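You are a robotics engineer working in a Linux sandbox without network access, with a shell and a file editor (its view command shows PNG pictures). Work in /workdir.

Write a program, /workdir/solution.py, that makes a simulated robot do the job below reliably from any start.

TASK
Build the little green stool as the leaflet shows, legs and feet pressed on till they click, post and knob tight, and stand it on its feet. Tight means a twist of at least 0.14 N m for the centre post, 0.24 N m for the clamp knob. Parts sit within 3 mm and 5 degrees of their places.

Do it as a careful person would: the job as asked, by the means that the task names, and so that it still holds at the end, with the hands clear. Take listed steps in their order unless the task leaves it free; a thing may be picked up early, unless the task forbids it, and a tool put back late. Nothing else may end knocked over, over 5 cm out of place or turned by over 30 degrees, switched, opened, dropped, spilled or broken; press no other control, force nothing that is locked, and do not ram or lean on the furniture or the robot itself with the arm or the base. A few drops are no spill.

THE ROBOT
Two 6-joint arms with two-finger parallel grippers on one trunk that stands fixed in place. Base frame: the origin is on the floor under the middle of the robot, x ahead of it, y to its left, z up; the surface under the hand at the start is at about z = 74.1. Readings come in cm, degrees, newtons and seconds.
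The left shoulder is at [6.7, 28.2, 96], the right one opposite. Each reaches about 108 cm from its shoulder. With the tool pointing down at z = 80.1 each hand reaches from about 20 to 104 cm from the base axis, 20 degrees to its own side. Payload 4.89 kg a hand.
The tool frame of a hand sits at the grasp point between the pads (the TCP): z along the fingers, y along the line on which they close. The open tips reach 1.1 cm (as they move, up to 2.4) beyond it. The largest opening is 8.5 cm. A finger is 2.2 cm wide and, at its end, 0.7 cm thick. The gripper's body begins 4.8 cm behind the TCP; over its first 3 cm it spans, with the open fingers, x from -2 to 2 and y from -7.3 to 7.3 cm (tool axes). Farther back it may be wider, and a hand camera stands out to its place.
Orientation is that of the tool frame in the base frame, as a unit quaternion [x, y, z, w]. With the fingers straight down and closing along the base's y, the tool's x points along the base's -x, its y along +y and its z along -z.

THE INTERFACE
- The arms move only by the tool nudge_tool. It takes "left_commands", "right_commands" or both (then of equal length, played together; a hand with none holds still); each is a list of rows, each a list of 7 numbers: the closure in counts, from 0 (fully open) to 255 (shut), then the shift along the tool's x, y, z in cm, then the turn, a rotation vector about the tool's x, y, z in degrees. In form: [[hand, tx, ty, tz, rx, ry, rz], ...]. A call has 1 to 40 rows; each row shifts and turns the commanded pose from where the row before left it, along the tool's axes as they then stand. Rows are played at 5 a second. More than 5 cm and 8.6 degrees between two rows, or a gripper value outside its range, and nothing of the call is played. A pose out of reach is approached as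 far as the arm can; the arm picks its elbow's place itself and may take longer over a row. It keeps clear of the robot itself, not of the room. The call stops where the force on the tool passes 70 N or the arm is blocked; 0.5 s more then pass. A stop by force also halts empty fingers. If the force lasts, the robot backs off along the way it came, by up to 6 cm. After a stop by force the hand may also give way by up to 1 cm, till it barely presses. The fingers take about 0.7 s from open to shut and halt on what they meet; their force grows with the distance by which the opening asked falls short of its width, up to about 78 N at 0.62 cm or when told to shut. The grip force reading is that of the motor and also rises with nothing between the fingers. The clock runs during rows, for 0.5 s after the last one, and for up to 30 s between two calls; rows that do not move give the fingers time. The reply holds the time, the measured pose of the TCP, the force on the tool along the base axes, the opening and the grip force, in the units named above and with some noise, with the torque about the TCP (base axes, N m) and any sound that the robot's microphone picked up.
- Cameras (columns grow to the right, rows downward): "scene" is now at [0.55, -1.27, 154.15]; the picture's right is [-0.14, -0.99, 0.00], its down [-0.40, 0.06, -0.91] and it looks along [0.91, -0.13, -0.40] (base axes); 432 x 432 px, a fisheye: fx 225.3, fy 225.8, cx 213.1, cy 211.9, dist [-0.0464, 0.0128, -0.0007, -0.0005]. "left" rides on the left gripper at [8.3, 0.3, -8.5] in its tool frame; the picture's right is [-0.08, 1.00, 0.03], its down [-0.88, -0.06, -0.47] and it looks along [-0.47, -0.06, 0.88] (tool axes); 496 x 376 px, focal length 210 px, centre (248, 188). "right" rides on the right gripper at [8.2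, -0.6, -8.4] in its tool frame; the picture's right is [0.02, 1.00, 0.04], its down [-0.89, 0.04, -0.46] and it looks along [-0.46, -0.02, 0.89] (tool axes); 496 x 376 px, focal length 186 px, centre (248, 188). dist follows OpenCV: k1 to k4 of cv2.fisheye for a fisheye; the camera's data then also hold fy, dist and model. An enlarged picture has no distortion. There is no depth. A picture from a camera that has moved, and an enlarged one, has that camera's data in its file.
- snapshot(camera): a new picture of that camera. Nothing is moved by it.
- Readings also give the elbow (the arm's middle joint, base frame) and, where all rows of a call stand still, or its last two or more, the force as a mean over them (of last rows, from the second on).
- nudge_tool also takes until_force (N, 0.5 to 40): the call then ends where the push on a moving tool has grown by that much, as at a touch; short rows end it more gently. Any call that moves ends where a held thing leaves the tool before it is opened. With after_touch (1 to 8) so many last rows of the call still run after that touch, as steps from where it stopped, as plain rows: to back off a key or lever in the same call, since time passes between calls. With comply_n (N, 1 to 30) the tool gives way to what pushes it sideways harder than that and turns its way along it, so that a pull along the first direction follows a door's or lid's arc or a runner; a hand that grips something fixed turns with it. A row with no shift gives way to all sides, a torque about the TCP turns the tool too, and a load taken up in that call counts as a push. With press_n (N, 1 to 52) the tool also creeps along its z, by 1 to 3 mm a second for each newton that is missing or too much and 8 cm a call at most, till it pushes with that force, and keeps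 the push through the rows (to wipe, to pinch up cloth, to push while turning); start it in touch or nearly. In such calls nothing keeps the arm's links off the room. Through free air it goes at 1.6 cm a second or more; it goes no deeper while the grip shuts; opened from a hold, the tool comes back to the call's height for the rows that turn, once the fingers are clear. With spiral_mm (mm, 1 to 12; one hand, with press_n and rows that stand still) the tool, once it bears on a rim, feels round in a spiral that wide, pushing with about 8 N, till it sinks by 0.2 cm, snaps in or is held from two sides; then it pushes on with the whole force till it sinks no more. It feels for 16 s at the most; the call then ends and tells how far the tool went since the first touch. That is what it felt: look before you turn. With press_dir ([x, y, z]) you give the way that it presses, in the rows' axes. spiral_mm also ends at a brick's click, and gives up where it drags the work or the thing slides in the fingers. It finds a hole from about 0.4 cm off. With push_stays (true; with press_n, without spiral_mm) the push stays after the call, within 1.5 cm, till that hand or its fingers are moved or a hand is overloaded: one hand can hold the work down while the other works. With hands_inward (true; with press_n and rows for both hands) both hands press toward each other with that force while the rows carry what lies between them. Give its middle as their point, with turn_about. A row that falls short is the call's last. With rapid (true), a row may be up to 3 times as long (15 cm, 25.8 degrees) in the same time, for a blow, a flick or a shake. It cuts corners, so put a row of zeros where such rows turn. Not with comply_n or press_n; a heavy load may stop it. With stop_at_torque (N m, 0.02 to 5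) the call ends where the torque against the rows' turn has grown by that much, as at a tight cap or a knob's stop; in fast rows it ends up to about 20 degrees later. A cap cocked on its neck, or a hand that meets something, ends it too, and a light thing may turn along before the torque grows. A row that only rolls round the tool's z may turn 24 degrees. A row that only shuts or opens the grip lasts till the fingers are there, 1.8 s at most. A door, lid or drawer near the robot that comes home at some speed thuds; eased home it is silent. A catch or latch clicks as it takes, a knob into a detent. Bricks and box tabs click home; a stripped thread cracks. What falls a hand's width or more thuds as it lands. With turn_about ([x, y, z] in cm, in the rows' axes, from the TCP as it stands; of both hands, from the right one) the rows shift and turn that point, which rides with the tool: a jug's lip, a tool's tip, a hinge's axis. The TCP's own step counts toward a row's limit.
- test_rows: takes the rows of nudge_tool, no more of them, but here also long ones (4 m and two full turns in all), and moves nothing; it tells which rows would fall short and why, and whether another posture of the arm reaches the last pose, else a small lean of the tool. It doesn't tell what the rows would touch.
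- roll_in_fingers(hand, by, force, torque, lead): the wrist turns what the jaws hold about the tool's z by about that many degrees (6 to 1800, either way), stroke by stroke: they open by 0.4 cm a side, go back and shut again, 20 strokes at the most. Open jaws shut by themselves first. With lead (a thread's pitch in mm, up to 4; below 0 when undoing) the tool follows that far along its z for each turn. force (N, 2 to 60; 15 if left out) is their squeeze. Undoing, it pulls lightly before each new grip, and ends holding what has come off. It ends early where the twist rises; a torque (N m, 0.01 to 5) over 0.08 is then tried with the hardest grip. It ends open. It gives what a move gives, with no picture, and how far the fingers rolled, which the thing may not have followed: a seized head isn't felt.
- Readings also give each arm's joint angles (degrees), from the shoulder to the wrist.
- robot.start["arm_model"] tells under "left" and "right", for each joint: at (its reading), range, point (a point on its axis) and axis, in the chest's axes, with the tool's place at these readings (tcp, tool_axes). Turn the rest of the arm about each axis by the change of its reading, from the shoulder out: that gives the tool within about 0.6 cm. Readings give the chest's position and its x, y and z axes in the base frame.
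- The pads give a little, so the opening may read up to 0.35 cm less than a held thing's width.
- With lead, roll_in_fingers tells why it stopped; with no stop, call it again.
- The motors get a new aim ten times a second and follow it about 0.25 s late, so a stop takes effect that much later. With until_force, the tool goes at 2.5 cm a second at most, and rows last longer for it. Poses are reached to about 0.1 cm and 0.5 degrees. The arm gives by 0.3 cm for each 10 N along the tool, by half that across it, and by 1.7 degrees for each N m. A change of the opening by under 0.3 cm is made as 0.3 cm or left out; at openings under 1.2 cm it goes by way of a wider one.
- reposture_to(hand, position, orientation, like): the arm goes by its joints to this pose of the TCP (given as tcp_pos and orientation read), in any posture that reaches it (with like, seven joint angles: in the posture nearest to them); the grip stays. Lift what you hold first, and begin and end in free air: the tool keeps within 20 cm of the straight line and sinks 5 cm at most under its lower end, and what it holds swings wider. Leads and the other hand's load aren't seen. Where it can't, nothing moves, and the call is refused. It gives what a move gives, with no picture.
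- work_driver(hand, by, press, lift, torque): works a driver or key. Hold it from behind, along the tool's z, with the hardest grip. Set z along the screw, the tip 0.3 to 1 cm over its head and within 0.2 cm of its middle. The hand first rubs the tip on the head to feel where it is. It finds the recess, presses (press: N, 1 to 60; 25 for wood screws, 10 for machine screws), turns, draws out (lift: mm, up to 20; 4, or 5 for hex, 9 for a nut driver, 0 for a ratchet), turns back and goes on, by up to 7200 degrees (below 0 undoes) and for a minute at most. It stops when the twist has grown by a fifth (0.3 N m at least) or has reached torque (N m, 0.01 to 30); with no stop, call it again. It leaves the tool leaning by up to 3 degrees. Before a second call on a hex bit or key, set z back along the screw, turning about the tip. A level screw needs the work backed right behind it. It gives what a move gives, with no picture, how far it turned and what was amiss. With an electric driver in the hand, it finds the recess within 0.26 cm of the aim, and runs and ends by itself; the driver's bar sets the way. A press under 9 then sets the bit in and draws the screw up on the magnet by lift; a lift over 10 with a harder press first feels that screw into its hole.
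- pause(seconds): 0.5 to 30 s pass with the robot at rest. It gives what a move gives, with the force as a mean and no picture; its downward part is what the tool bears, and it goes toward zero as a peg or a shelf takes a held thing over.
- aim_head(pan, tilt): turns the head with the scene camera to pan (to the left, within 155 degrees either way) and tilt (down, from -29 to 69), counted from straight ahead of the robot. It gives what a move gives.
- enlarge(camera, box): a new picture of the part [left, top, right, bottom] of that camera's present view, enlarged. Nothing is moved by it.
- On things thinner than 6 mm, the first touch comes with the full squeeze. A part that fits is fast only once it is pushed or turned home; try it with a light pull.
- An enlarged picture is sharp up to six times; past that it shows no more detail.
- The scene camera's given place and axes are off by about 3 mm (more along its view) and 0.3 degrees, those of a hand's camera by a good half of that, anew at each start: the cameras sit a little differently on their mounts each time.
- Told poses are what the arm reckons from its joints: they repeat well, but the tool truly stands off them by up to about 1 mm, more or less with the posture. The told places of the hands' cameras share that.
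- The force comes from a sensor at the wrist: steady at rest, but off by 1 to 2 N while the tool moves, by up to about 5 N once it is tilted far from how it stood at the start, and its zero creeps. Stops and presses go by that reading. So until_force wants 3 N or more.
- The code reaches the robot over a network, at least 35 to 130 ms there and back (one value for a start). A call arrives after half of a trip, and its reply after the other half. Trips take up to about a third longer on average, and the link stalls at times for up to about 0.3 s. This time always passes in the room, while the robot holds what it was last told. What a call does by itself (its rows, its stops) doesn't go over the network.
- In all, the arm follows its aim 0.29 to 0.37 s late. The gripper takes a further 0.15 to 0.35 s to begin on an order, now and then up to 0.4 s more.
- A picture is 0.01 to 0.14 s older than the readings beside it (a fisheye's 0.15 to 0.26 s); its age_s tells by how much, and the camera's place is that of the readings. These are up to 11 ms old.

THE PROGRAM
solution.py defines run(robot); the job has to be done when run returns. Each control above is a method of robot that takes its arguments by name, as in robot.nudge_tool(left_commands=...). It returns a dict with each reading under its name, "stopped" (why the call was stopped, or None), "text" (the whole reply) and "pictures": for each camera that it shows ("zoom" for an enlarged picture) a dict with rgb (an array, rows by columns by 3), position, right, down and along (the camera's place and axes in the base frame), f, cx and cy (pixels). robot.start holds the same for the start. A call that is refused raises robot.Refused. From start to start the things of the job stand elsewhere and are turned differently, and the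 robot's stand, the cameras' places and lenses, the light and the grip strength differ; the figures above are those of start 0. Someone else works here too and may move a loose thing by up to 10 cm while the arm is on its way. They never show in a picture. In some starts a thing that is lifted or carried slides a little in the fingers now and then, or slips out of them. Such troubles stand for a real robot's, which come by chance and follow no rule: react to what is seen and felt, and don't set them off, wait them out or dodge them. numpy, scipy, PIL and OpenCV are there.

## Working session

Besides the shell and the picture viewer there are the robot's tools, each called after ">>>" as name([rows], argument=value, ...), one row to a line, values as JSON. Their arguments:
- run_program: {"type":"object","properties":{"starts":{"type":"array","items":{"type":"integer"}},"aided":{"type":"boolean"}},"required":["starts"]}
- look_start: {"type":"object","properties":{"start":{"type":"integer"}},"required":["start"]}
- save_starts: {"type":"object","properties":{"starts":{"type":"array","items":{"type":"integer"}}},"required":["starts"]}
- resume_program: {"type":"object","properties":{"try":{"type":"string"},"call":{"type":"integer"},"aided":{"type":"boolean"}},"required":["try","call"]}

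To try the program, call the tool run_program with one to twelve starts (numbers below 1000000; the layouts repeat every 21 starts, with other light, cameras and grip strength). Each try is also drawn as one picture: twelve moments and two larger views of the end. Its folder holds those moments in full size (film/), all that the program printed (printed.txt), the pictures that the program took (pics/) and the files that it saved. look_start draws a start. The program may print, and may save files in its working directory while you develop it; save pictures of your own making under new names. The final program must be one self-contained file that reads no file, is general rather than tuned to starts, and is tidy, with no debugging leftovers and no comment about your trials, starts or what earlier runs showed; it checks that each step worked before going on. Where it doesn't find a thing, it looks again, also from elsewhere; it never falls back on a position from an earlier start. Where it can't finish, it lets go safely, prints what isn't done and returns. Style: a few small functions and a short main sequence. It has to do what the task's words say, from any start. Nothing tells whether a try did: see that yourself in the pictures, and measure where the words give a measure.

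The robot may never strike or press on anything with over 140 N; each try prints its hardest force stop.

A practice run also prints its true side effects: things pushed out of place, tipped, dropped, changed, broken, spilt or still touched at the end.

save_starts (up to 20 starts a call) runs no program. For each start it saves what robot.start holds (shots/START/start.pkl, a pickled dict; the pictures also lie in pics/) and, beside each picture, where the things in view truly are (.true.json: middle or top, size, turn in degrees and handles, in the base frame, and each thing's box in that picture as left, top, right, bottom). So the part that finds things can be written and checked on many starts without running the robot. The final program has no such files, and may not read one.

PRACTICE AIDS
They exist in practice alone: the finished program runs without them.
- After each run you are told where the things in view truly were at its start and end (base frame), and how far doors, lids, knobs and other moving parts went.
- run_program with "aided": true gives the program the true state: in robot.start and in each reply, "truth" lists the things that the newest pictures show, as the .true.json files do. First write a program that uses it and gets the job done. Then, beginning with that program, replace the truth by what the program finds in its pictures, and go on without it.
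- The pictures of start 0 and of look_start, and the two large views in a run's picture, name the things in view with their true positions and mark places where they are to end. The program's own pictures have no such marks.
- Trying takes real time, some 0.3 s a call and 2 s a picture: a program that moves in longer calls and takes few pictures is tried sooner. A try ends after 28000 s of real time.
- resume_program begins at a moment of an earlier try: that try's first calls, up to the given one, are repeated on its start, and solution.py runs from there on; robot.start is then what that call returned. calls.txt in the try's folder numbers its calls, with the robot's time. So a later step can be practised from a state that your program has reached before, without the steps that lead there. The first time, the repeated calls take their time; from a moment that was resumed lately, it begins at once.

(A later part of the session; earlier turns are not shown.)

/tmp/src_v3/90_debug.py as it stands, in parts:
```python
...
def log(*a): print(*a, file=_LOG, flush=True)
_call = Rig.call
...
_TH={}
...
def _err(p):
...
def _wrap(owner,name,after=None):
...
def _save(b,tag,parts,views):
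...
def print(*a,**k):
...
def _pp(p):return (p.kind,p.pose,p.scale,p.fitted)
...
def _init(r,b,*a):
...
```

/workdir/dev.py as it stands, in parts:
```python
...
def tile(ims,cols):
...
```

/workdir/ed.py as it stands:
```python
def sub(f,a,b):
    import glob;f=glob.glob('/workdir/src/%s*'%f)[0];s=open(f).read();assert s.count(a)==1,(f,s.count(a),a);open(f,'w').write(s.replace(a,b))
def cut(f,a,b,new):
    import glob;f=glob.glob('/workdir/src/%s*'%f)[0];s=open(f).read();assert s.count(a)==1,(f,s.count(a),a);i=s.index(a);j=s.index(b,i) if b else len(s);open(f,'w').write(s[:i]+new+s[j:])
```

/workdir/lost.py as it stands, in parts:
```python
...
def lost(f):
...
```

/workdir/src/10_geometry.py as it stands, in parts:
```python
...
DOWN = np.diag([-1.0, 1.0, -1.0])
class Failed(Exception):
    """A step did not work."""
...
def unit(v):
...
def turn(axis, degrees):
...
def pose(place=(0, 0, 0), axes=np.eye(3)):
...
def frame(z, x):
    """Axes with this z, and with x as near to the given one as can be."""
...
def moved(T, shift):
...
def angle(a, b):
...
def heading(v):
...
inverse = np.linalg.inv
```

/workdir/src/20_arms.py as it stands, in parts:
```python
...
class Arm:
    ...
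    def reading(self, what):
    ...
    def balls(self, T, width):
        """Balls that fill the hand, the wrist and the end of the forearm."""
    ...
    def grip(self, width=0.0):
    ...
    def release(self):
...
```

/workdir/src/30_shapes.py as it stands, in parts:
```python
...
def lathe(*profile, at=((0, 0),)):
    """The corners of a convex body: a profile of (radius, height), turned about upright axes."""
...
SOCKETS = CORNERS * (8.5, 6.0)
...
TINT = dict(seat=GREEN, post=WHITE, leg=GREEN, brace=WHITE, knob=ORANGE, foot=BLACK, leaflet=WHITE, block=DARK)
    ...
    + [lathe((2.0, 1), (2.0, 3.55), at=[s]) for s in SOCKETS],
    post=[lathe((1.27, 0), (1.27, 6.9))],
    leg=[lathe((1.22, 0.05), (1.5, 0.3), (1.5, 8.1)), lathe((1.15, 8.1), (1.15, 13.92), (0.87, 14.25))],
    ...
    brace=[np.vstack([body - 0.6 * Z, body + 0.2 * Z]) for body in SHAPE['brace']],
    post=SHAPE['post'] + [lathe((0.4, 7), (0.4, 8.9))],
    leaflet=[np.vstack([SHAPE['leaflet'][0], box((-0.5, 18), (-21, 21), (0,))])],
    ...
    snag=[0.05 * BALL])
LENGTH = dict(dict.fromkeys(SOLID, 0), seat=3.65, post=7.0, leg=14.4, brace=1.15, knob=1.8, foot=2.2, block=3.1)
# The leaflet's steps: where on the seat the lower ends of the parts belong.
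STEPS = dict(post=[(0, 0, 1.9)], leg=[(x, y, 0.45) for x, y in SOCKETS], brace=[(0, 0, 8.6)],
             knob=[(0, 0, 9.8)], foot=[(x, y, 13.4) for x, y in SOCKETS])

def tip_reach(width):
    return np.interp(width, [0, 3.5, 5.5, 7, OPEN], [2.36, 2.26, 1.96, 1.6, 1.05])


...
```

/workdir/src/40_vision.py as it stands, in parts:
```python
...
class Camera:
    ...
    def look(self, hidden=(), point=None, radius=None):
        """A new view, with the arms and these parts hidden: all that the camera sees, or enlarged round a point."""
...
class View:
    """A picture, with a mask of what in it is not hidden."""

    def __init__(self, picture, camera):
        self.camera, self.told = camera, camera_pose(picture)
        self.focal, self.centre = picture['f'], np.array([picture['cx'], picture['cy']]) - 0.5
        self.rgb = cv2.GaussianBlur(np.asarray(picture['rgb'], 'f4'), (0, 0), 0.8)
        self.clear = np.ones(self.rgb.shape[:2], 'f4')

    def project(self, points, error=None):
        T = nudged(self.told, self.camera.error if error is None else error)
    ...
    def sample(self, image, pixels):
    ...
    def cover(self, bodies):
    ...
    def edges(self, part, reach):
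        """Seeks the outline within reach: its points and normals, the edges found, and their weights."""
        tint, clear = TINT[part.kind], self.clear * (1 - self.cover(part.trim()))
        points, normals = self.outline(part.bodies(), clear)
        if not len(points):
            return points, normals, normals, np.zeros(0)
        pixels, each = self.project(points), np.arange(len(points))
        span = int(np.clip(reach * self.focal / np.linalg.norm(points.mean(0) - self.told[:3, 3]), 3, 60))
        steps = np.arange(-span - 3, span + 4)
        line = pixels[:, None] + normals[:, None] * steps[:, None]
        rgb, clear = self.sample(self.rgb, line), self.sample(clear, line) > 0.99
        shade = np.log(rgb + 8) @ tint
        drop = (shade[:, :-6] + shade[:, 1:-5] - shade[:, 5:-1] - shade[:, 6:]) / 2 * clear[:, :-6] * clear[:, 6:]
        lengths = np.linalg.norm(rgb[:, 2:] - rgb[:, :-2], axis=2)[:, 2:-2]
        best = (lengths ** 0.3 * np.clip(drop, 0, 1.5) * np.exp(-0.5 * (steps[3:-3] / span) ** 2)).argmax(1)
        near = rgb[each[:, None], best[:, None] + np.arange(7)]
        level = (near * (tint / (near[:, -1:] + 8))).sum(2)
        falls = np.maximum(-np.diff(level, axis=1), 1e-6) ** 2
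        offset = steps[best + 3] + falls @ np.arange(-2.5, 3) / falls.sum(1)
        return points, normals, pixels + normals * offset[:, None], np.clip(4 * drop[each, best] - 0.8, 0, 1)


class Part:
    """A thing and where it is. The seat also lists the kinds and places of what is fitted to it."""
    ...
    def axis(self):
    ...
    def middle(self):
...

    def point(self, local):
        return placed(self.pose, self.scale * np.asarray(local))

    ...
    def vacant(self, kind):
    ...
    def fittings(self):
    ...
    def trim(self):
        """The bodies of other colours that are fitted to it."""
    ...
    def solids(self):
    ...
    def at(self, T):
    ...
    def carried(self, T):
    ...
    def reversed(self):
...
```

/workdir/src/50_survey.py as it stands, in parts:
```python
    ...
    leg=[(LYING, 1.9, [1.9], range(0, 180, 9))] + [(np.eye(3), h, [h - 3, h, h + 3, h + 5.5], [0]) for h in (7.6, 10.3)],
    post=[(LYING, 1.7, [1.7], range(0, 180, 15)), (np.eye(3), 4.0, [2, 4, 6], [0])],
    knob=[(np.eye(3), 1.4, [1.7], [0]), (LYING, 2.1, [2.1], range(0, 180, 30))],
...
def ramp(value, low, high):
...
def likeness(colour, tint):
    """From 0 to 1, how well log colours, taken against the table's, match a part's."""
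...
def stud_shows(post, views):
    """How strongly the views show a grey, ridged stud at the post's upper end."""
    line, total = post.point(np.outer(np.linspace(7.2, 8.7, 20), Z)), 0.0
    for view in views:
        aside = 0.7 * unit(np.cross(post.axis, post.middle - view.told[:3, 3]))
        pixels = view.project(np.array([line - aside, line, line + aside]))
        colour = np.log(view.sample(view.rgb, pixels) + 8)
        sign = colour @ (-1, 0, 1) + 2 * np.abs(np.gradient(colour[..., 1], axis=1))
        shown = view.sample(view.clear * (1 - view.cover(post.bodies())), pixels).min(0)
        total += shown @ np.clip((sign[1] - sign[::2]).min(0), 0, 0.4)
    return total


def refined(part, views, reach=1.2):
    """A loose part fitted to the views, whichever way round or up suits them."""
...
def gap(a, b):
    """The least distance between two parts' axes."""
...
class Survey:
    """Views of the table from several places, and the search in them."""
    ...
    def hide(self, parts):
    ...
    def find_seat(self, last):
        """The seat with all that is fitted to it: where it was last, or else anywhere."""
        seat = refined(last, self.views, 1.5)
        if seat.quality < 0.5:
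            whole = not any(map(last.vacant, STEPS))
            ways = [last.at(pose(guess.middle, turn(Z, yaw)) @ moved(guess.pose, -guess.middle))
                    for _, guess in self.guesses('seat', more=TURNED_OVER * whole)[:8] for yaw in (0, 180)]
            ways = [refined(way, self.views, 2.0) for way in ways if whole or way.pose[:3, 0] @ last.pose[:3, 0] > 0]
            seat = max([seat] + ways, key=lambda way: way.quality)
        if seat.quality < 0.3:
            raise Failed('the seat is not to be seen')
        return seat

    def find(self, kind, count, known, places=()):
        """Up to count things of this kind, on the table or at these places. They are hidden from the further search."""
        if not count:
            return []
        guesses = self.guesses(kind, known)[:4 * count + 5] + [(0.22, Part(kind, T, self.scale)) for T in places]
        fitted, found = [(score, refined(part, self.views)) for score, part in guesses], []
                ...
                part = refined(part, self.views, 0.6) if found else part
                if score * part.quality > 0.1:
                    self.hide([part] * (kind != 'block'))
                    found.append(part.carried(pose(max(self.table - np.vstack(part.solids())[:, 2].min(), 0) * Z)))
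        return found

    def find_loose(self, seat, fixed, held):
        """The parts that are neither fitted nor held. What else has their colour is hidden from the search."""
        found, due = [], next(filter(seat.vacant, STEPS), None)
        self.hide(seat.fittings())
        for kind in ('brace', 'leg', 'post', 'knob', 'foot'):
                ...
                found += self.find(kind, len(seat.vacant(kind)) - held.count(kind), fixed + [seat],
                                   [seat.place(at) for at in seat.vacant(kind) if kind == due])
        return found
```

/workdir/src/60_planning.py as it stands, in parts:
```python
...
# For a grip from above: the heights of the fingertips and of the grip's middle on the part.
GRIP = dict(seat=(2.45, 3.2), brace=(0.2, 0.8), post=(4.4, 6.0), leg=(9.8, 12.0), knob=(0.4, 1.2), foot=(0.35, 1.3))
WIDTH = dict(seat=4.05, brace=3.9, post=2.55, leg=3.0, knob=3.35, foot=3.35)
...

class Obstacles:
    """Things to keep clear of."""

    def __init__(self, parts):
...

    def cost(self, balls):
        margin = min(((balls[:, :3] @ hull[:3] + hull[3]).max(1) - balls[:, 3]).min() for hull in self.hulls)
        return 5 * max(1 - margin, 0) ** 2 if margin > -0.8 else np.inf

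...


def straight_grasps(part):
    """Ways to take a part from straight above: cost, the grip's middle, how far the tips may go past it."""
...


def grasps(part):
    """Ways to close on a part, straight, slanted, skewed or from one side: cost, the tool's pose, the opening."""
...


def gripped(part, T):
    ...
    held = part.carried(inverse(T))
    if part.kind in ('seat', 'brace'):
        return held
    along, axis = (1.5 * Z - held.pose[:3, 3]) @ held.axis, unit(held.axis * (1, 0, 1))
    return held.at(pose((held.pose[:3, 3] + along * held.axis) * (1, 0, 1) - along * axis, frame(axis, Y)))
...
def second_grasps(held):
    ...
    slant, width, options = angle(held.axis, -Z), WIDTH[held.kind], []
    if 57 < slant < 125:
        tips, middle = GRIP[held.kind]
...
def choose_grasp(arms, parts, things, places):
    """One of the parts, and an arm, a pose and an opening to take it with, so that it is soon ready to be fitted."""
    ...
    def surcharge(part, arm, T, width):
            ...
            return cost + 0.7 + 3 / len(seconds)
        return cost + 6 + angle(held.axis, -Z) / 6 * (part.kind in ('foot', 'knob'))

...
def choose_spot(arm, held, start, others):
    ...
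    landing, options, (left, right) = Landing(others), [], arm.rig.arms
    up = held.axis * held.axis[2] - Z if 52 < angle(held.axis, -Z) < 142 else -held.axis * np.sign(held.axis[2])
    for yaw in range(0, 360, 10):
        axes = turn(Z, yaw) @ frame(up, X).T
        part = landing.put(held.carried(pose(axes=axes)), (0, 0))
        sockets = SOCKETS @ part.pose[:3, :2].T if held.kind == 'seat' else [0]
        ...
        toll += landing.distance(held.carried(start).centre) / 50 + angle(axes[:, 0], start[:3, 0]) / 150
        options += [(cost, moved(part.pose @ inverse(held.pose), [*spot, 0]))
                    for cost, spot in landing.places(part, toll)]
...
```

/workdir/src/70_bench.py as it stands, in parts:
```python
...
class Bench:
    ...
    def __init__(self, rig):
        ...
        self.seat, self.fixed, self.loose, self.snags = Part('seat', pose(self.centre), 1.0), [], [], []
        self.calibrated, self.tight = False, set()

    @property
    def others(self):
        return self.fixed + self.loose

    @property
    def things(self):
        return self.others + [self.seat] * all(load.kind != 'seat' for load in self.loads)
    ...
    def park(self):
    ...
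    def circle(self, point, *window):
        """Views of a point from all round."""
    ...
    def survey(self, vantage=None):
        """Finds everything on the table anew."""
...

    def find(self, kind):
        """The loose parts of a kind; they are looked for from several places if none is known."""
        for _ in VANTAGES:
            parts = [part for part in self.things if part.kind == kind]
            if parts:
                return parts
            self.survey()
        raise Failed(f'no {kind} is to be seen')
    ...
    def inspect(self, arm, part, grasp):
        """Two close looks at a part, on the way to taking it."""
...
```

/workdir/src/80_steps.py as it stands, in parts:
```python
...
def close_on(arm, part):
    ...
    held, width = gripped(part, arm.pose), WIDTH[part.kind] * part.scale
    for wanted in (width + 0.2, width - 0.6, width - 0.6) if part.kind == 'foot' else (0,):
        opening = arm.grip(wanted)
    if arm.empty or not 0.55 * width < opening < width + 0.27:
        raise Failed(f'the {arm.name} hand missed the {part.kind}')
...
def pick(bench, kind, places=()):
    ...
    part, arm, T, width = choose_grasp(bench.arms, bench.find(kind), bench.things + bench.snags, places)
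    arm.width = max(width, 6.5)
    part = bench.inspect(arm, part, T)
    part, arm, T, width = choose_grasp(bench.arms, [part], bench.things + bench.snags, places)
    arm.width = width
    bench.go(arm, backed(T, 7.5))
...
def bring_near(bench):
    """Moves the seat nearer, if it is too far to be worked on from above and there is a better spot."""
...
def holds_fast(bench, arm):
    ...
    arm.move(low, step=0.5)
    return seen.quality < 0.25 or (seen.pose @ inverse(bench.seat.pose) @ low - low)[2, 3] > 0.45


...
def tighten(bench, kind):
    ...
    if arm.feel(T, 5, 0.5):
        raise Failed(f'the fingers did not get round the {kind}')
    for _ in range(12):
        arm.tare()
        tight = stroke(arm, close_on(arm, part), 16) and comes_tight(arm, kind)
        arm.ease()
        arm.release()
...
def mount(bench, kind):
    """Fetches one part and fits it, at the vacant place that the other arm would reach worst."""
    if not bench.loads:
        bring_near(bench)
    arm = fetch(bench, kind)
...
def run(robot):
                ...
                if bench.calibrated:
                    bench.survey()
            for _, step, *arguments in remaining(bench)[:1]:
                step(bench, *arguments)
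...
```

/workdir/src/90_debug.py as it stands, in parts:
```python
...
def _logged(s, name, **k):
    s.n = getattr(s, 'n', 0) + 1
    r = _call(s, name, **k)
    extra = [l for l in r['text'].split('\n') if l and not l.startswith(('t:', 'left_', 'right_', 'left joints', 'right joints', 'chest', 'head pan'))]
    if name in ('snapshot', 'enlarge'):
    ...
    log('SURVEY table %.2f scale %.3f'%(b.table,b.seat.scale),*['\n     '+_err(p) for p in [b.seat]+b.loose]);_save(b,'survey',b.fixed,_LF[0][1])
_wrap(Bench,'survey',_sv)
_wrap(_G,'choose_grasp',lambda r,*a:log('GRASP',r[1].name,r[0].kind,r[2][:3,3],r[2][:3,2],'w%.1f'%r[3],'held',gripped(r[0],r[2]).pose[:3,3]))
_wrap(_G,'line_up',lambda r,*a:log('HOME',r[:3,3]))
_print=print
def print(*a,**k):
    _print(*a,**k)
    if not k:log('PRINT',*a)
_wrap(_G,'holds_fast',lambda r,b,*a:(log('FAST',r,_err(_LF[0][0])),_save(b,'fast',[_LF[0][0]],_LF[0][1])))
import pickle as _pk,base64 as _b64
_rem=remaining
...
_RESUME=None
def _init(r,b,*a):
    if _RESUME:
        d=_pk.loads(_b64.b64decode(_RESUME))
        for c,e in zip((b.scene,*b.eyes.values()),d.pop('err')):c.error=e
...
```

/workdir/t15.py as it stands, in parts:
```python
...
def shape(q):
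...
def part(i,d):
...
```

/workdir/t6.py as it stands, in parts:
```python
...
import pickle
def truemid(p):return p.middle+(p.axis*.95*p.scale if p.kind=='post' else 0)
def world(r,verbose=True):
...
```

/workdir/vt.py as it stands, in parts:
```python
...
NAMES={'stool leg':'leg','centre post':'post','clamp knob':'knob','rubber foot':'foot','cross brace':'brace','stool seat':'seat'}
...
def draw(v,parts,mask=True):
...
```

View /tmp/m.png

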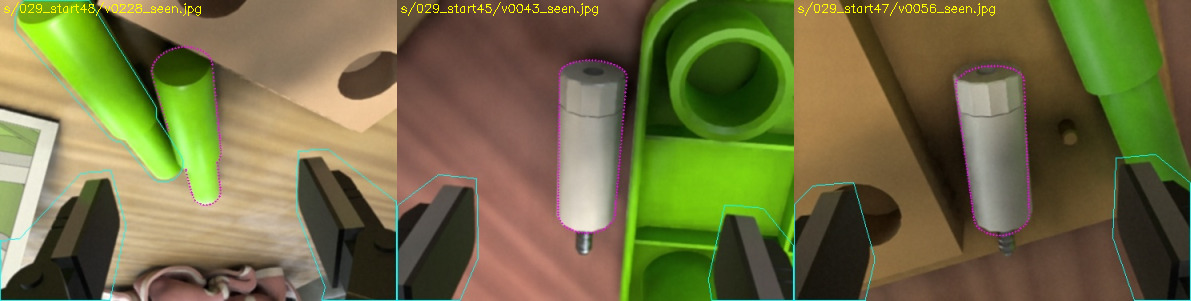

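```bash
cd /workdir && cp -r src /tmp/src_v4 && python - <<'EOF'
from ed import *
sub('30',"post=[lathe((1.27, 0), (1.27, 6.9))]","post=[lathe((1.26, 0), (1.26, 6.6))]")
sub('30',"lathe((0.4, 7), (0.4, 8.9))","lathe((0.4, 6.6), (0.4, 8.9))")
sub('30',"post=7.0, leg","post=6.6, leg")
sub('50',"np.linspace(7.2, 8.7, 20)","np.linspace(7.0, 8.7, 20)")
sub('50',"(np.eye(3), 4.0, [2, 4, 6], [0])","(np.eye(3), 3.8, [2, 4, 6], [0])")
sub('60',"post=(4.4, 6.0)","post=(4.2, 5.8)")
sub('90',"p.axis*.95*p.scale","p.axis*1.15*p.scale")
sub('80',"""    return seen.quality < 0.25 or (seen.pose @ inverse(bench.seat.pose) @ low - low)[2, 3] > 0.45
""","""    if seen.quality < 0.42:
        arm.release()
        raise Failed('the seat has shifted')
    return (seen.pose @ inverse(bench.seat.pose) @ low - low)[2, 3] > 0.45
""")
sub('80',"""        raise Failed(f'the fingers did not get round the {kind}')
""","""        raise Failed(f'the fingers did not get round the {kind}')
    if arm.grip() < 1.5:
        bench.seat.fitted = bench.seat.fitted[:-1]
        raise Failed(f'the {kind} is not in its place')
""")
sub('30','''def tip_reach(width):''','''class Hulls:
    """Convex bodies, as sets of planes."""

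    def __init__(self, bodies):
        self.planes = [np.unique(ConvexHull(body).equations.round(5), axis=0).T for body in bodies]

    def clearance(self, points):
        """About how far each point is from the nearest body; below zero inside one."""
        return np.min([(points @ planes[:3] + planes[3]).max(1) for planes in self.planes], axis=0)


def tip_reach(width):''')
cut('60','class Obstacles:','        return 5 * max(1 - margin','''class Obstacles(Hulls):
    """Things to keep clear of."""

    def __init__(self, parts):
        super().__init__(body for part in parts for body in part.solids())

    def cost(self, balls):
        margin = (self.clearance(balls[:, :3]) - balls[:, 3]).min()
''')
EOF
sed -i 's/p.axis\*.95/p.axis*1.15/' t6.py
cat > src/55_stray.py <<'EOF'


class Cloud:
    """The space on and round the seat that shows a kind's colour from all sides, for finding what fell there."""

    STEP = 0.5

    def __init__(self, kind, views, seat):
        self.views, self.model = views, Part(kind, pose(-Z * LENGTH[kind] / 2 * seat.scale), seat.scale)
        self.corner = seat.pose[:3, 3] - (22, 22, 0)
        points = self.corner + self.STEP * np.moveaxis(np.indices((88, 88, 50)), 0, -1)
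        least, seen = 1, 0
        for view, colour in zip(views, Survey(views, self.corner[2], seat.scale).colours):
            pixels, image = view.project(points.reshape(88, -1, 3)), likeness(colour, TINT[kind]) * view.clear
            least = np.minimum(least, 1 - view.sample((1 - image) * view.clear * (1 - view.cover(
                [body for part in seat.fittings() for body in part.solids()])), pixels))
            seen = seen + view.sample(image, pixels)
        self.filled = (least * ramp(seen, 1.5, 2.5)).reshape(points.shape[:3])
        self.filled[self.filled > 0] *= Hulls(seat.solids()).clearance(points[self.filled > 0]) > 0.2

    def guesses(self):
        """Scores and poses at which the part's shape fills the cloud best, from a random search."""
        random, model = np.random.default_rng(0), self.model
        spread = np.abs(np.vstack(model.solids())).max(0) + 1.5
        probes = random.uniform(-spread, spread, (3000, 3))
        depth = Hulls(model.solids()).clearance(probes)
        probes = np.vstack([probes[depth < -0.1][:100], probes[np.abs(depth - 1) < 0.4][:100]])

        def scores(places, turns):
            points = places[:, :, None] + Rotation.from_quat(turns).as_matrix() @ probes.T
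            cells = np.moveaxis(points - self.corner[:, None], 1, 0) / self.STEP
            return ndimage.map_coordinates(self.filled, cells, order=1) @ np.repeat([0.01, -0.007], 100)

        cells = np.argwhere(self.filled >= self.filled.max() / 2)
        places, turns = self.corner + self.STEP * random.choice(cells, 20000), unit(random.normal(size=(20000, 4)))
        best = np.argsort(-scores(places, turns))[:40]
        for size in np.geomspace(1.5, 0.1, 14):
            places, turns = (np.repeat(old[best], 50, axis=0) for old in (places, turns))
            jolts = size * random.normal(size=(2000, 7)) * (np.arange(2000)[:, None] % 50 / 50)
            places, turns = places + jolts[:, :3], unit(turns + jolts[:, 3:] / spread.max())
            rated = scores(places, turns)
            best = rated.reshape(40, 50).argmax(1) + 50 * np.arange(40)
        return [(rated[i], model.carried(pose(places[i], Rotation.from_quat(turns[i]).as_matrix())))
                for i in sorted(best, key=lambda i: -rated[i])]
EOF
cat > t19.py <<'EOF'
from lost import *
ims=[]
for a in sys.argv[1:]:
    f,kind=a.split(':');vs,seat,fixed,loose,table,th=lost(f);t0=time.time()
    c=Cloud(kind,vs,seat);g=c.guesses();t1=time.time()-t0
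    print(f,'%.1fs'%t1,{(tuple(u['centre']),u['tilt']) for u in th if NAMES.get(u['name'])==kind and np.linalg.norm(u['centre']-seat.middle)<20})
    done=[]
    for s,p in g:
        if all(np.linalg.norm(p.middle-o.middle)>1 or angle(p.axis,o.axis)>25 for o in done) and len(done)<5:
            done.append(p);q=refined(p,vs);print('  %.2f'%s,p.middle,p.axis,'->',q.middle,q.axis,'%.2f'%q.quality)
EOF
python t19.py runs/027_start14/lost_brace.pkl:brace runs/026_start13/lost_none.pkl:leg runs/028_start13/lost_leg0.pkl:leg runs/028_start13/lost_leg1.pkl:leg
```

```text
runs/027_start14/lost_brace.pkl 0.8s {((68.8, 0.4, 82.7), 100)}
  0.31 [68.77  0.62 83.02] [0.97 0.15 0.17] -> [68.56  0.45 83.04] [0.97 0.15 0.2 ] 0.22
  0.27 [68.79  0.18 83.82] [-1.   -0.    0.03] -> [68.64  0.3  83.31] [-1.    0.02  0.05] 0.17
  0.25 [69.09 -0.29 82.73] [-0.98 -0.12 -0.18] -> [68.85  0.42 83.01] [-0.97 -0.15 -0.18] 0.24
  0.22 [69.   -1.33 84.43] [-0.98 -0.12 -0.15] -> [69.23 -1.23 84.  ] [-0.97 -0.12 -0.19] 0.15
  0.21 [68.79 -0.06 84.44] [ 1.   -0.   -0.01] -> [68.5  -0.39 84.05] [ 1.   -0.01 -0.04] 0.14
runs/026_start13/lost_none.pkl 0.7s {((82.5, -12.1, 81.1), 0), ((80.5, 4.9, 81.1), 0)}
  0.88 [86.17 12.8  74.8 ] [-1.   -0.07  0.05] -> [85.9  12.97 74.69] [-1.   -0.02  0.01] 0.83
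  0.82 [85.03 12.86 74.81] [-1.    0.   -0.02] -> [85.88 12.96 74.7 ] [-1.   -0.02  0.01] 0.83
  0.79 [86.09 12.78 75.04] [ 1.    0.02 -0.01] -> [85.9  12.97 74.69] [-1.   -0.02  0.01] 0.83
  0.79 [88.62 13.2  74.55] [ 0.99  0.07 -0.08] -> [86.25 12.98 74.67] [-1.   -0.02  0.01] 0.76
  0.73 [89.98 13.08 74.6 ] [ 1.    0.06 -0.06] -> [88.17 13.02 74.63] [-1.   -0.02  0.01] 0.56
runs/028_start13/lost_leg0.pkl 0.8s {((80.7, -9.6, 82.1), 11), ((82.5, -12.1, 81.1), 0), ((80.5, 4.9, 81.1), 0)}
  0.79 [82.85 -2.33 75.32] [-0.04  1.   -0.02] -> [83.21 -3.13 75.12] [-0.08  1.    0.02] 0.27
  0.76 [81.37 -9.71 82.46] [ 0.06 -0.06  1.  ] -> [80.67 -9.6  81.96] [ 0.2  -0.01  0.98] 0.44
  0.75 [82.87 -3.87 75.24] [ 0.18 -0.98 -0.04] -> [83.23 -3.26 75.12] [-0.08  1.    0.03] 0.27
  0.74 [68.19 -5.94 75.58] [-0.05 -1.   -0.01] -> [67.6  -5.19 74.85] [-0.15  0.99 -0.  ] 0.32
  0.71 [79.3   1.43 75.43] [ 0.74 -0.68 -0.  ] -> [79.32  1.82 75.17] [ 0.75 -0.66 -0.01] 0.10
runs/028_start13/lost_leg1.pkl 0.7s {((80.4, -9.7, 82.1), 8), ((89.8, 3.2, 76.0), 103), ((82.4, -12.2, 81.1), 0), ((80.5, 4.9, 81.1), 0)}
  0.86 [89.99  3.43 75.68] [ 0.95  0.2  -0.23] -> [89.87  3.27 75.68] [ 0.96  0.17 -0.22] 0.72
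  0.84 [91.02  3.57 75.27] [ 0.96  0.17 -0.21] -> [89.88  3.27 75.68] [ 0.96  0.17 -0.22] 0.72
  0.81 [88.96  3.18 75.72] [ 0.99  0.12 -0.12] -> [89.86  3.26 75.69] [ 0.96  0.17 -0.22] 0.72
  0.76 [86.58  2.54 76.94] [-0.9 -0.2  0.4] -> [88.42  3.01 76.03] [ 0.96  0.17 -0.22] 0.51
  0.73 [80.63 -9.6  82.55] [ 0.03 -0.1   0.99] -> [80.3  -9.65 81.99] [ 0.12 -0.1   0.99] 0.41
```

```bash
cd /workdir && python - <<'EOF'
from ed import *
sub('40','''    """A picture, with a mask of what in it is not hidden."""
''','''    """A picture, with a mask of what in it is not hidden. If it is lenient, mere shading counts as an edge."""

    lenient = False
''')
sub('40',"tint, clear = TINT[part.kind], self.clear * (1 - self.cover(part.trim()))","clear = self.clear * (1 - self.cover(part.trim()))")
sub('40',"""        shade = np.log(rgb + 8) @ tint
        drop = (shade[:, :-6] + shade[:, 1:-5] - shade[:, 5:-1] - shade[:, 6:]) / 2 * clear[:, :-6] * clear[:, 6:]
""","""        colour = np.log(rgb + 8)
        jump = (colour[:, :-6] + colour[:, 1:-5] - colour[:, 5:-1] - colour[:, 6:]) / 2
        tint = unit(jump) if self.lenient else np.broadcast_to(TINT[part.kind], jump.shape)
        drop = (jump * tint).sum(2) * clear[:, :-6] * clear[:, 6:]
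""")
sub('40',"(near * (tint / (near[:, -1:] + 8)))","(near * tint[each, best, None] / (near[:, -1:] + 8))")
EOF
cat > t19.py <<'EOF'
from lost import *
ims=[]
for a in sys.argv[1:]:
    f,kind=a.split(':');vs,seat,fixed,loose,table,th=lost(f);t0=time.time()
    c=Cloud(kind,vs,seat);g=c.guesses();t1=time.time()-t0
    print(f,'%.1fs'%t1,{(tuple(u['centre']),u['tilt']) for u in th if NAMES.get(u['name'])==kind and np.linalg.norm(u['centre']-seat.middle)<20})
    done=[]
    for v in vs:v.hide([b for p in seat.fittings() for b in p.solids()])
    for s,p in g:
        if all(np.linalg.norm(p.middle-o.middle)>3 or angle(p.axis,o.axis)%155>25 for o in done) and len(done)<5:
            done.append(p);o=[]
            for View.lenient in (0,1):q=refined(p,vs);o+=[q.middle,'%.2f'%q.quality]
            print('  %.2f'%s,p.middle,'->',*o,q.axis)
            if len(done)==1 and kind=='brace':cv2.imwrite('/tmp/m.png',tile([draw(v,[q],False) for v in vs],3))
EOF
python t19.py runs/027_start14/lost_brace.pkl:brace runs/026_start13/lost_none.pkl:leg runs/028_start13/lost_leg0.pkl:leg runs/028_start13/lost_leg1.pkl:leg
```

```text
runs/027_start14/lost_brace.pkl 0.8s {((68.8, 0.4, 82.7), 100)}
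  0.31 [68.77  0.62 83.02] -> [68.73  0.45 82.7 ] 0.25 [68.79  0.53 82.77] 0.30 [0.97 0.17 0.18]
  0.18 [69.08 -2.16 84.79] -> [69.32 -1.91 84.24] 0.17 [69.31 -2.15 84.64] 0.25 [-0.97 -0.16 -0.16]
  0.17 [68.63 -0.49 79.46] -> [68.44 -0.76 79.21] 0.13 [68.47 -0.48 80.14] 0.24 [ 1.   -0.04 -0.06]
  0.17 [68.89  0.57 83.19] -> [68.77  0.51 82.85] 0.19 [68.74  0.4  82.78] 0.29 [0.75 0.38 0.54]
  0.17 [68.95 -6.52 87.49] -> [69.07 -6.63 87.02] 0.16 [68.84 -6.53 86.97] 0.22 [0.98 0.07 0.19]
runs/026_start13/lost_none.pkl 0.7s {((82.5, -12.1, 81.1), 0), ((80.5, 4.9, 81.1), 0)}
  0.88 [86.17 12.8  74.8 ] -> [85.89 12.97 74.68] 0.90 [85.89 13.   74.64] 0.82 [-1.   -0.02  0.02]
  0.73 [89.98 13.08 74.6 ] -> [88.17 13.02 74.63] 0.60 [90.42 13.04 74.68] 0.51 [1.   0.01 0.02]
  0.67 [67.75 -7.47 75.27] -> [67.92 -7.97 74.94] 0.33 [68.28 -7.88 74.89] 0.31 [-0.14  0.98  0.12]
  0.66 [81.67 12.86 74.82] -> [83.49 12.94 74.67] 0.56 [82.72 12.88 75.06] 0.45 [-1.   -0.03  0.07]
  0.63 [67.17 -1.1  75.26] -> [67.18 -1.25 74.91] 0.31 [67.58 -1.61 74.96] 0.30 [ 0.09 -0.99  0.14]
runs/028_start13/lost_leg0.pkl 0.8s {((80.7, -9.6, 82.1), 11), ((82.5, -12.1, 81.1), 0), ((80.5, 4.9, 81.1), 0)}
  0.79 [82.85 -2.33 75.32] -> [83.1  -2.16 75.03] 0.32 [82.72 -2.01 75.04] 0.35 [ 0.14 -0.99  0.03]
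  0.76 [81.37 -9.71 82.46] -> [80.68 -9.6  81.96] 0.54 [80.71 -9.63 81.9 ] 0.79 [ 0.19 -0.01  0.98]
  0.74 [68.19 -5.94 75.58] -> [67.6  -5.19 74.85] 0.32 [68.26 -5.75 75.77] 0.29 [ 0.05 -1.   -0.06]
  0.71 [79.3   1.43 75.43] -> [79.26  1.7  74.97] 0.09 [79.36  1.83 74.42] 0.19 [-0.71  0.69  0.11]
  0.70 [ 73.68 -11.04  75.26] -> [ 73.33 -11.51  75.67] 0.08 [ 73.81 -11.47  75.66] 0.22 [ 0.89 -0.44 -0.1 ]
runs/028_start13/lost_leg1.pkl 0.8s {((80.4, -9.7, 82.1), 8), ((89.8, 3.2, 76.0), 103), ((82.4, -12.2, 81.1), 0), ((80.5, 4.9, 81.1), 0)}
  0.86 [89.99  3.43 75.68] -> [89.89  3.27 75.67] 0.80 [89.73  3.24 75.61] 0.83 [ 0.96  0.17 -0.22]
  0.76 [86.58  2.54 76.94] -> [88.54  3.03 76.  ] 0.62 [88.08  2.96 75.97] 0.65 [ 0.96  0.17 -0.23]
  0.73 [80.63 -9.6  82.55] -> [80.31 -9.64 81.98] 0.55 [80.32 -9.69 81.89] 0.75 [ 0.11 -0.09  0.99]
  0.72 [68.09 -4.33 76.33] -> [67.59 -5.12 74.92] 0.32 [68.19 -4.89 75.97] 0.30 [ 0.06 -1.   -0.04]
  0.68 [81.59 -3.51 75.82] -> [81.68 -3.83 75.84] 0.10 [81.56 -3.63 75.72] 0.25 [0.28 0.95 0.13]
```

View /tmp/m.png

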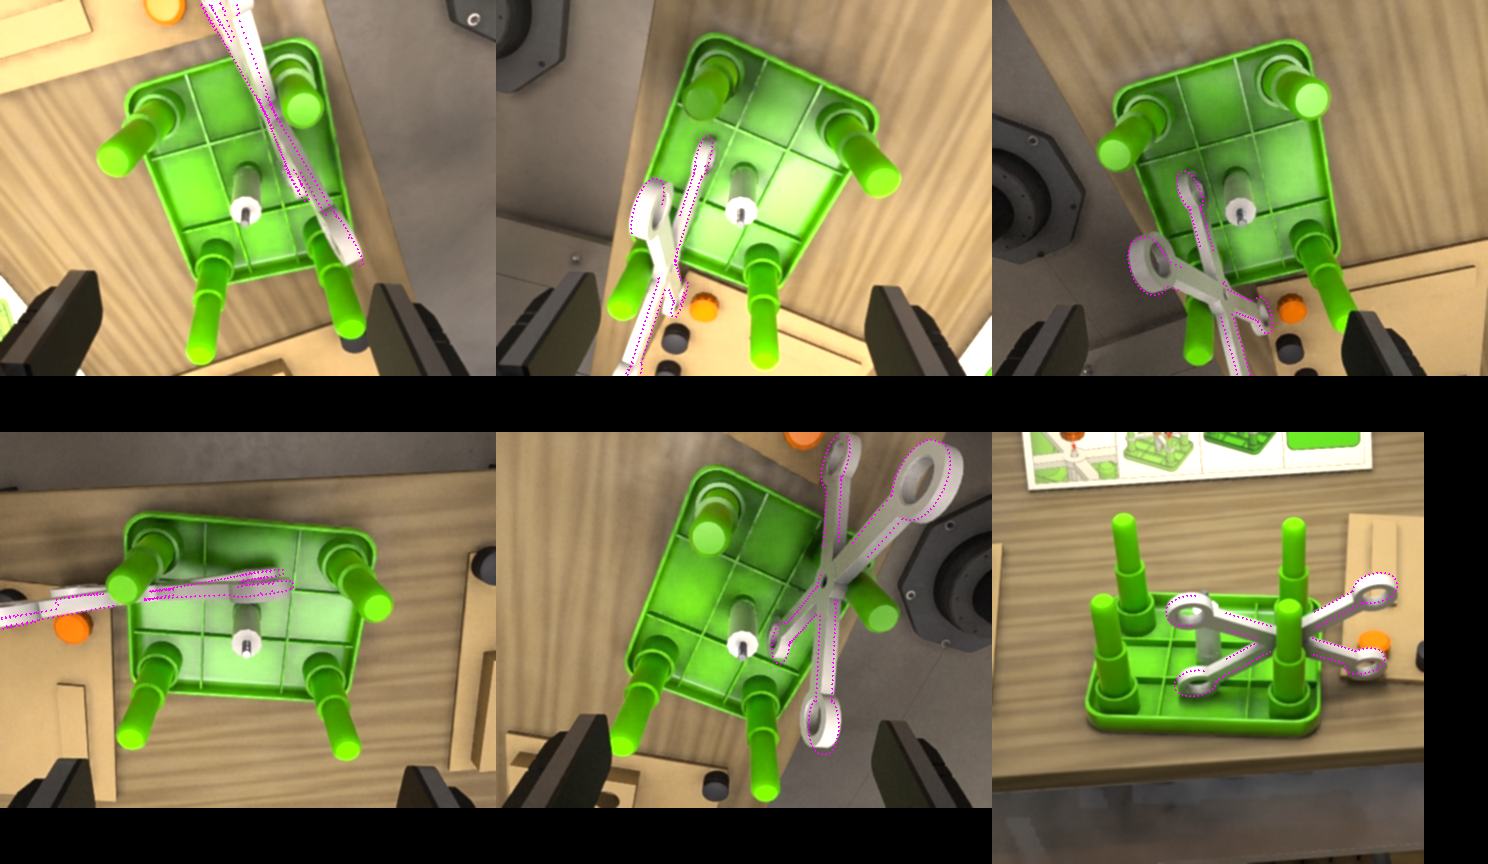

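```bash
cd /workdir && python - <<'EOF'
from ed import *
cut('55','    def __init__','    def guesses','''    def __init__(self, kind, views, seat, others):
        self.views, self.model = views, Part(kind, pose(-Z * LENGTH[kind] / 2 * seat.scale), seat.scale)
        self.corner = seat.pose[:3, 3] - (22, 22, 0)
        points, least, seen = self.corner + self.STEP * np.moveaxis(np.indices((88, 88, 50)), 0, -1), 1, 0
        for view, colour in zip(views, Survey(views, self.corner[2], seat.scale).colours):
            pixels, image = view.project(points.reshape(88, -1, 3)), likeness(colour, TINT[kind]) * view.clear
            view.hide([body for part in seat.fittings() for body in part.solids()])
            view.lenient = True
            least = np.minimum(least, 1 - view.sample((1 - image) * view.clear, pixels))
            seen = seen + view.sample(image, pixels)
        self.filled = (least * ramp(seen, 1.5, 2.5)).reshape(points.shape[:3])
        known = Hulls(body for part in [seat] + others for body in part.solids())
        self.filled[self.filled > 0] *= known.clearance(points[self.filled > 0]) > 0.2

''')
cut('55',"        return [(rated[i], model.carried",None,'''        return [(rated[i], model.carried(pose(places[i], Rotation.from_quat(turns[i]).as_matrix()))) for i in best]

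    def find(self):
        """The part, if it is there. A leg has the seat's colour, so its edges have to show well."""
        fitted = [(score, refined(part, self.views)) for score, part in self.guesses() if score > 0.12]
        score, part = max(fitted + [(0, self.model)], key=lambda pair: pair[0] * pair[1].quality ** 2)
        if score * part.quality > (0.3 if part.kind == 'leg' else 0.06):
            return refined(part, self.views, 0.6)
        return None
''')
sub('50',"""                if score * part.quality > 0.1:
                    self.hide([part] * (kind != 'block'))
                    found.append(part.carried(pose(max(self.table - np.vstack(part.solids())[:, 2].min(), 0) * Z)))""","""                part.quality *= score
                if part.quality > 0.1:
                    found.append(part)
                    self.hide([part] * (kind != 'block'))
                    part.pose = moved(part.pose, max(self.table - np.vstack(part.solids())[:, 2].min(), 0) * Z)""")
sub('50',"found, due = [], next(filter(seat.vacant, STEPS), None)\n        self.hide","found = []\n        self.hide")
sub('50',"if kind == due]","if kind == seat.due]")
sub('50',"whole = not any(map(last.vacant, STEPS))","whole = last.due is None")
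sub('40','''    def point(self, local):''','''    @property
    def due(self):
        """The kind that is to be fitted next."""
        return next(filter(self.vacant, STEPS), None)

    def point(self, local):''')
sub('70',"self.calibrated, self.tight = False, set()","self.calibrated, self.tight, self.stray = False, set(), None")
sub('70','''    def find(self, kind):
        """The loose parts of a kind; they are looked for from several places if none is known."""
''','''    def take_stock(self):
        """Finds everything anew. A part that is due, but not plainly seen on the table, is sought on the seat."""
        self.survey()
        seat, kind = self.seat, self.seat.due
        plain = [part for part in self.loose
                 if part.kind == kind and part.quality > 0.22 and np.hypot(*(part.middle - seat.middle)[:2]) > 14]
        if kind and not self.loads and len(plain) < len(seat.vacant(kind)):
            views = self.circle(seat.centre, seat.point(5 * Z), 20)
            self.park()
            views.append(self.scene.look((), seat.point(5 * Z), 22))
            self.stray = Cloud(kind, views, seat, self.fixed + plain).find()
            if self.stray:
                self.loose = [part for part in self.loose if gap(part, self.stray) > 1.9] + [self.stray]

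    def find(self, kind):
        """The loose parts of a kind, or only the stray one. They are looked for from several places if need be."""
''')
sub('70',"                return parts\n","                return [self.stray] if self.stray in parts else parts\n")
sub('80',"""    arm.width = max(width, 6.5)
    part = bench.inspect(arm, part, T)
    part, arm, T, width = choose_grasp(bench.arms, [part], bench.things + bench.snags, places)
""","""    if part is not bench.stray:
        arm.width = max(width, 6.5)
        part = bench.inspect(arm, part, T)
        part, arm, T, width = choose_grasp(bench.arms, [part], bench.things + bench.snags, places)
""")
sub('80',"""                    bench.survey()
            for _, step""","""                    bench.take_stock()
            for _, step""")
sub('80',"""    if not bench.loads:
        bring_near(bench)""","""    if not bench.loads and bench.stray not in bench.loose:
        bring_near(bench)""")
cut('60','def straight_grasps','def grasps','''def ring_grasps(brace):
    """Ways to take the brace across one of its upper rings, however it is tilted."""
    found = []
    for socket, skew, way in itertools.product(SOCKETS, (0, 35, -35), (Y, -Y)):
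        ring, across = brace.point([*socket, 0.7]), brace.pose[:3, :3] @ turn(Z, heading(socket) + skew) @ way
        down = np.cross(across, np.cross(across, Z))
        if ring[2] > brace.middle[2] - 1.5:
            found.append((1 + abs(skew) / 30 + angle(down, -Z) / 20, pose(ring, frame(down, np.cross(across, down))),
                          np.clip(ring[2] - brace.middle[2], 0.5, 1.3)))
    return found


def straight_grasps(part):
    """Ways to take a part from straight above: cost, the grip's middle, how far the tips may go past it."""
    kind = part.kind
    if not part.upright and kind != 'brace':
        down = np.cross(part.axis, np.cross(part.axis, Z))
        shares = (0.3, 0.17, 0.4, 0.5, 0.7, 0.87) if kind in ('leg', 'post') else (0.6,)
        return [(3 * abs(share - 0.3) + 0.2 * (way > 0),
                 pose(part.point(share * LENGTH[kind] * Z), frame(down, way * part.axis)), WIDTH[kind] / 2 - 0.25)
                for share in shares for way in (-1, 1)]
    part, (tips, middle) = part if part.axis[2] > 0 else part.reversed(), GRIP[kind]
    spots = [(0, (0, 0), yaw) for yaw in range(0, 360, 180 if kind == 'brace' else 20) if part.upright]
    if kind == 'seat':
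        spots = [(1, at[:2], yaw) for at in part.vacant('leg') for yaw in heading(at) + np.arange(-45, 315, 45)]
    found = [(cost, pose(part.point([*spot, middle]), part.pose[:3, :3] @ turn(Z, yaw) @ DOWN), middle - tips)
             for cost, spot, yaw in spots]
    stack = [fitting for fitting in part.fittings() if fitting.kind in ('post', 'brace', 'knob')]
    found += straight_grasps(stack[-1]) if stack and stack[-1].kind != 'brace' else []
    return found + (ring_grasps(part) if kind == 'brace' else [])


''')
sub('60',"""    if part.kind in ('seat', 'brace'):
        return held
""","""    if part.kind in ('seat', 'brace'):
        return held if held.axis[2] < 0 else held.reversed()
""")
sub('60',"    if 57 < slant < 125:","    if 57 < slant < 125 and held.kind != 'brace':")
sub('60',"angle(held.axis, -Z) / 6 * (part.kind in ('foot', 'knob'))","angle(held.axis, -Z) / 6 * (part.kind not in ('leg', 'post'))")
sub('60',"""    up = held.axis * held.axis[2] - Z if 52 < angle(held.axis, -Z) < 142 else -held.axis * np.sign(held.axis[2])
    for yaw in range(0, 360, 10):
        axes = turn(Z, yaw) @ frame(up, X).T
""","""    lying = 52 < angle(held.axis, -Z) < 142 and held.kind != 'brace'
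    up = unit(held.axis * held.axis[2] - Z) if lying else -held.axis * np.sign(held.axis[2])
    for askew, yaw in itertools.product((0, 0.5, 1.2) if up[2] > -0.9 else (0,), range(0, 360, 10)):
        axes = turn(Z, yaw) @ frame(up - askew * Z, X).T
""")
sub('60',"options += [(cost, moved(part.pose @ inverse(held.pose), [*spot, 0]))","options += [(cost + 12 * askew, moved(part.pose @ inverse(held.pose), [*spot, 0]))")
cut('80',"    for wanted in (width + 0.2","    if arm.empty or","""    if part.kind == 'foot':
        for squeeze in (-0.2, 0.3, 0.3, 0.62, 0.62):
            if squeeze < 0.5 or arm.reading('gripper_force') < 6:
                arm.grip(width - squeeze)
    opening = arm.grip(arm.width if part.kind == 'foot' else 0)
""")
sub('90',"""    r = _call(s, name, **k)
    extra""","""    try:r = _call(s, name, **k)
    except Failed:
        log('  #%d'%s.n,'FAILED',*[s.state[h+x] for h in('left','right') for x in('_tcp_pos','_opening','_gripper_force')]);raise
    extra""")
sub('90',"_wrap(Bench,'survey',_sv)","""_wrap(Bench,'survey',_sv)
_B=[]
def _cl(r,c):
    b=_B[0];log('STRAY',r and _err(r));_save(b,'stray',[r] if r else [],c.views)
_wrap(Cloud,'find',_cl)
_ci=Cloud.__init__
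def _cin(c,kind,views,seat,others):
    _pk.dump(dict(views=[(v.told,v.focal,v.centre,v.rgb.astype('f2'),v.clear.astype('u1'),v.camera.error) for v in views],seat=_pp(seat),fixed=list(map(_pp,others)),loose=[],table=seat.pose[2,3],truth=_TH['l']),open('lost%04d.pkl'%_B[0].rig.n,'wb'));_ci(c,kind,views,seat,others)
Cloud.__init__=_cin""")
sub('90',"def _init(r,b,*a):\n","def _init(r,b,*a):\n    _B.append(b)\n")
EOF
cat t12.py
```

```text
from vt import *
import pickle
W=pickle.load(open('/tmp/W.pkl','rb'))
class Rb:start={}
g=Rig(Rb)
def put(a,T):g.state[a.name+'_tcp_pos']=T[:3,3];g.state[a.name+'_orientation']=Rotation.from_matrix(T[:3,:3]).as_quat()
def far(s):return max(np.linalg.norm(s.point([*k,0])[:2]-g.right.base[:2]) for k in SOCKETS)
ims=[];import os;FAST=os.environ.get('F')
for r in RUNS:
    if sys.argv[1:] and r[-2:] not in sys.argv[1:]:continue
    t0=time.time();known=[Part(*p) for p in W[r][0]];out=r[-2:];marks=[]
    im=np.zeros((*GRID.shape[:2],3));im[...,0]=footprint(known[2].bodies())*90;im[...,2]=footprint([b for p in known[1:] if p.kind!='table' for b in p.solids()])*120+footprint([b for p in known[5:] for b in p.solids()])*120
    for a in g.arms:put(a,a.rest)
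    for k in STEPS:
        for at in STEPS[k]:
            seat=known[0]
            if len(seat.fitted)<2 and far(seat)>86:
                _,arm,T,_=choose_grasp(g.arms,[seat],known,[]);put(arm,T);arm.held=gripped(seat,T);T2=choose_spot(arm,arm.held,T,known[1:]);put(arm,arm.rest)
                known[0]=seat=arm.held.carried(T2);arm.held=None;out+=f' >{far(seat):.0f}'
            if FAST:known.remove([p for p in known if p.kind==k][0]);seat.fitted+=((k,at),);continue
            places=[seat.place(a) for a in seat.vacant(k)]
            try:
                p,arm,T,w=choose_grasp(g.arms,[p for p in known if p.kind==k],known,places);known.remove(p);h=gripped(p,T);c=Obstacles(known).arm_cost(arm,[moved(T,.9*Z),backed(T,4),backed(T,7.5)],w)
                mode='' if can_fit(arm,h,places) else 'h' if second_grasps(h) else 'SET'
                if mode=='h' and len(marks)<2:
                    put(arm,T);M=choose_meeting(arm,second_grasps(h)[0],seat,known[1:]);put(arm,arm.rest);marks.append(h.carried(M).middle)
                if k!='foot':out+=f" {k[0]}:{arm.name[0].upper()}{mode}"+(f"<{angle(T[:3,2],-Z):.0f}" if angle(T[:3,2],-Z)>8 else '')+(f"!{c:.1f}" if c>1.5 else '')+(f"w{w:.1f}" if w>6 else '')
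            except Failed as e:out+=f" {k[0]}:NONE({e})"
            seat.fitted+=((k,at),)
    out+=' %.0fs'%(time.time()-t0);t0=time.time();im[...,1]=footprint(seat.solids())*70
    for q in range(2):
        try:arm,grip,c1,c2=choose_quarter_turn(g.arms,seat,known[1:]);st=[seat]+c1+c2
        except Failed as e:out+=' FLIPNONE';break
        poses=[x.pose@grip for x in [seat]+c1]+guiding(c2,grip)
        c=Obstacles(known[1:]).arm_cost(arm,poses,5)
        seat=c2[-1];out+=f" F{arm.name[0]} {arm.posture(poses[0])[0][1:].round()}{arm.posture(poses[-1])[0][1:].round()} c{c:.1f} up{seat.axis[2]:.2f}"
        cv2.drawContours(im,cv2.findContours(footprint([np.vstack(seat.solids())]).astype('u1'),cv2.RETR_LIST,1)[0],-1,[(0,255,255),(255,255,255)][q],1)
    for m in marks:cv2.circle(im,tuple(np.int32((m[:2]-GRID[0,0])*3)),4,(255,255,0),-1)
    ims.append(im.astype('u1').transpose(1,0,2)[::-1,::-1][20:].copy())
    print(' '.join(out.split()),'%.0fs'%(time.time()-t0),flush=True)
cv2.imwrite('/tmp/m.png',tile(ims,4))
```

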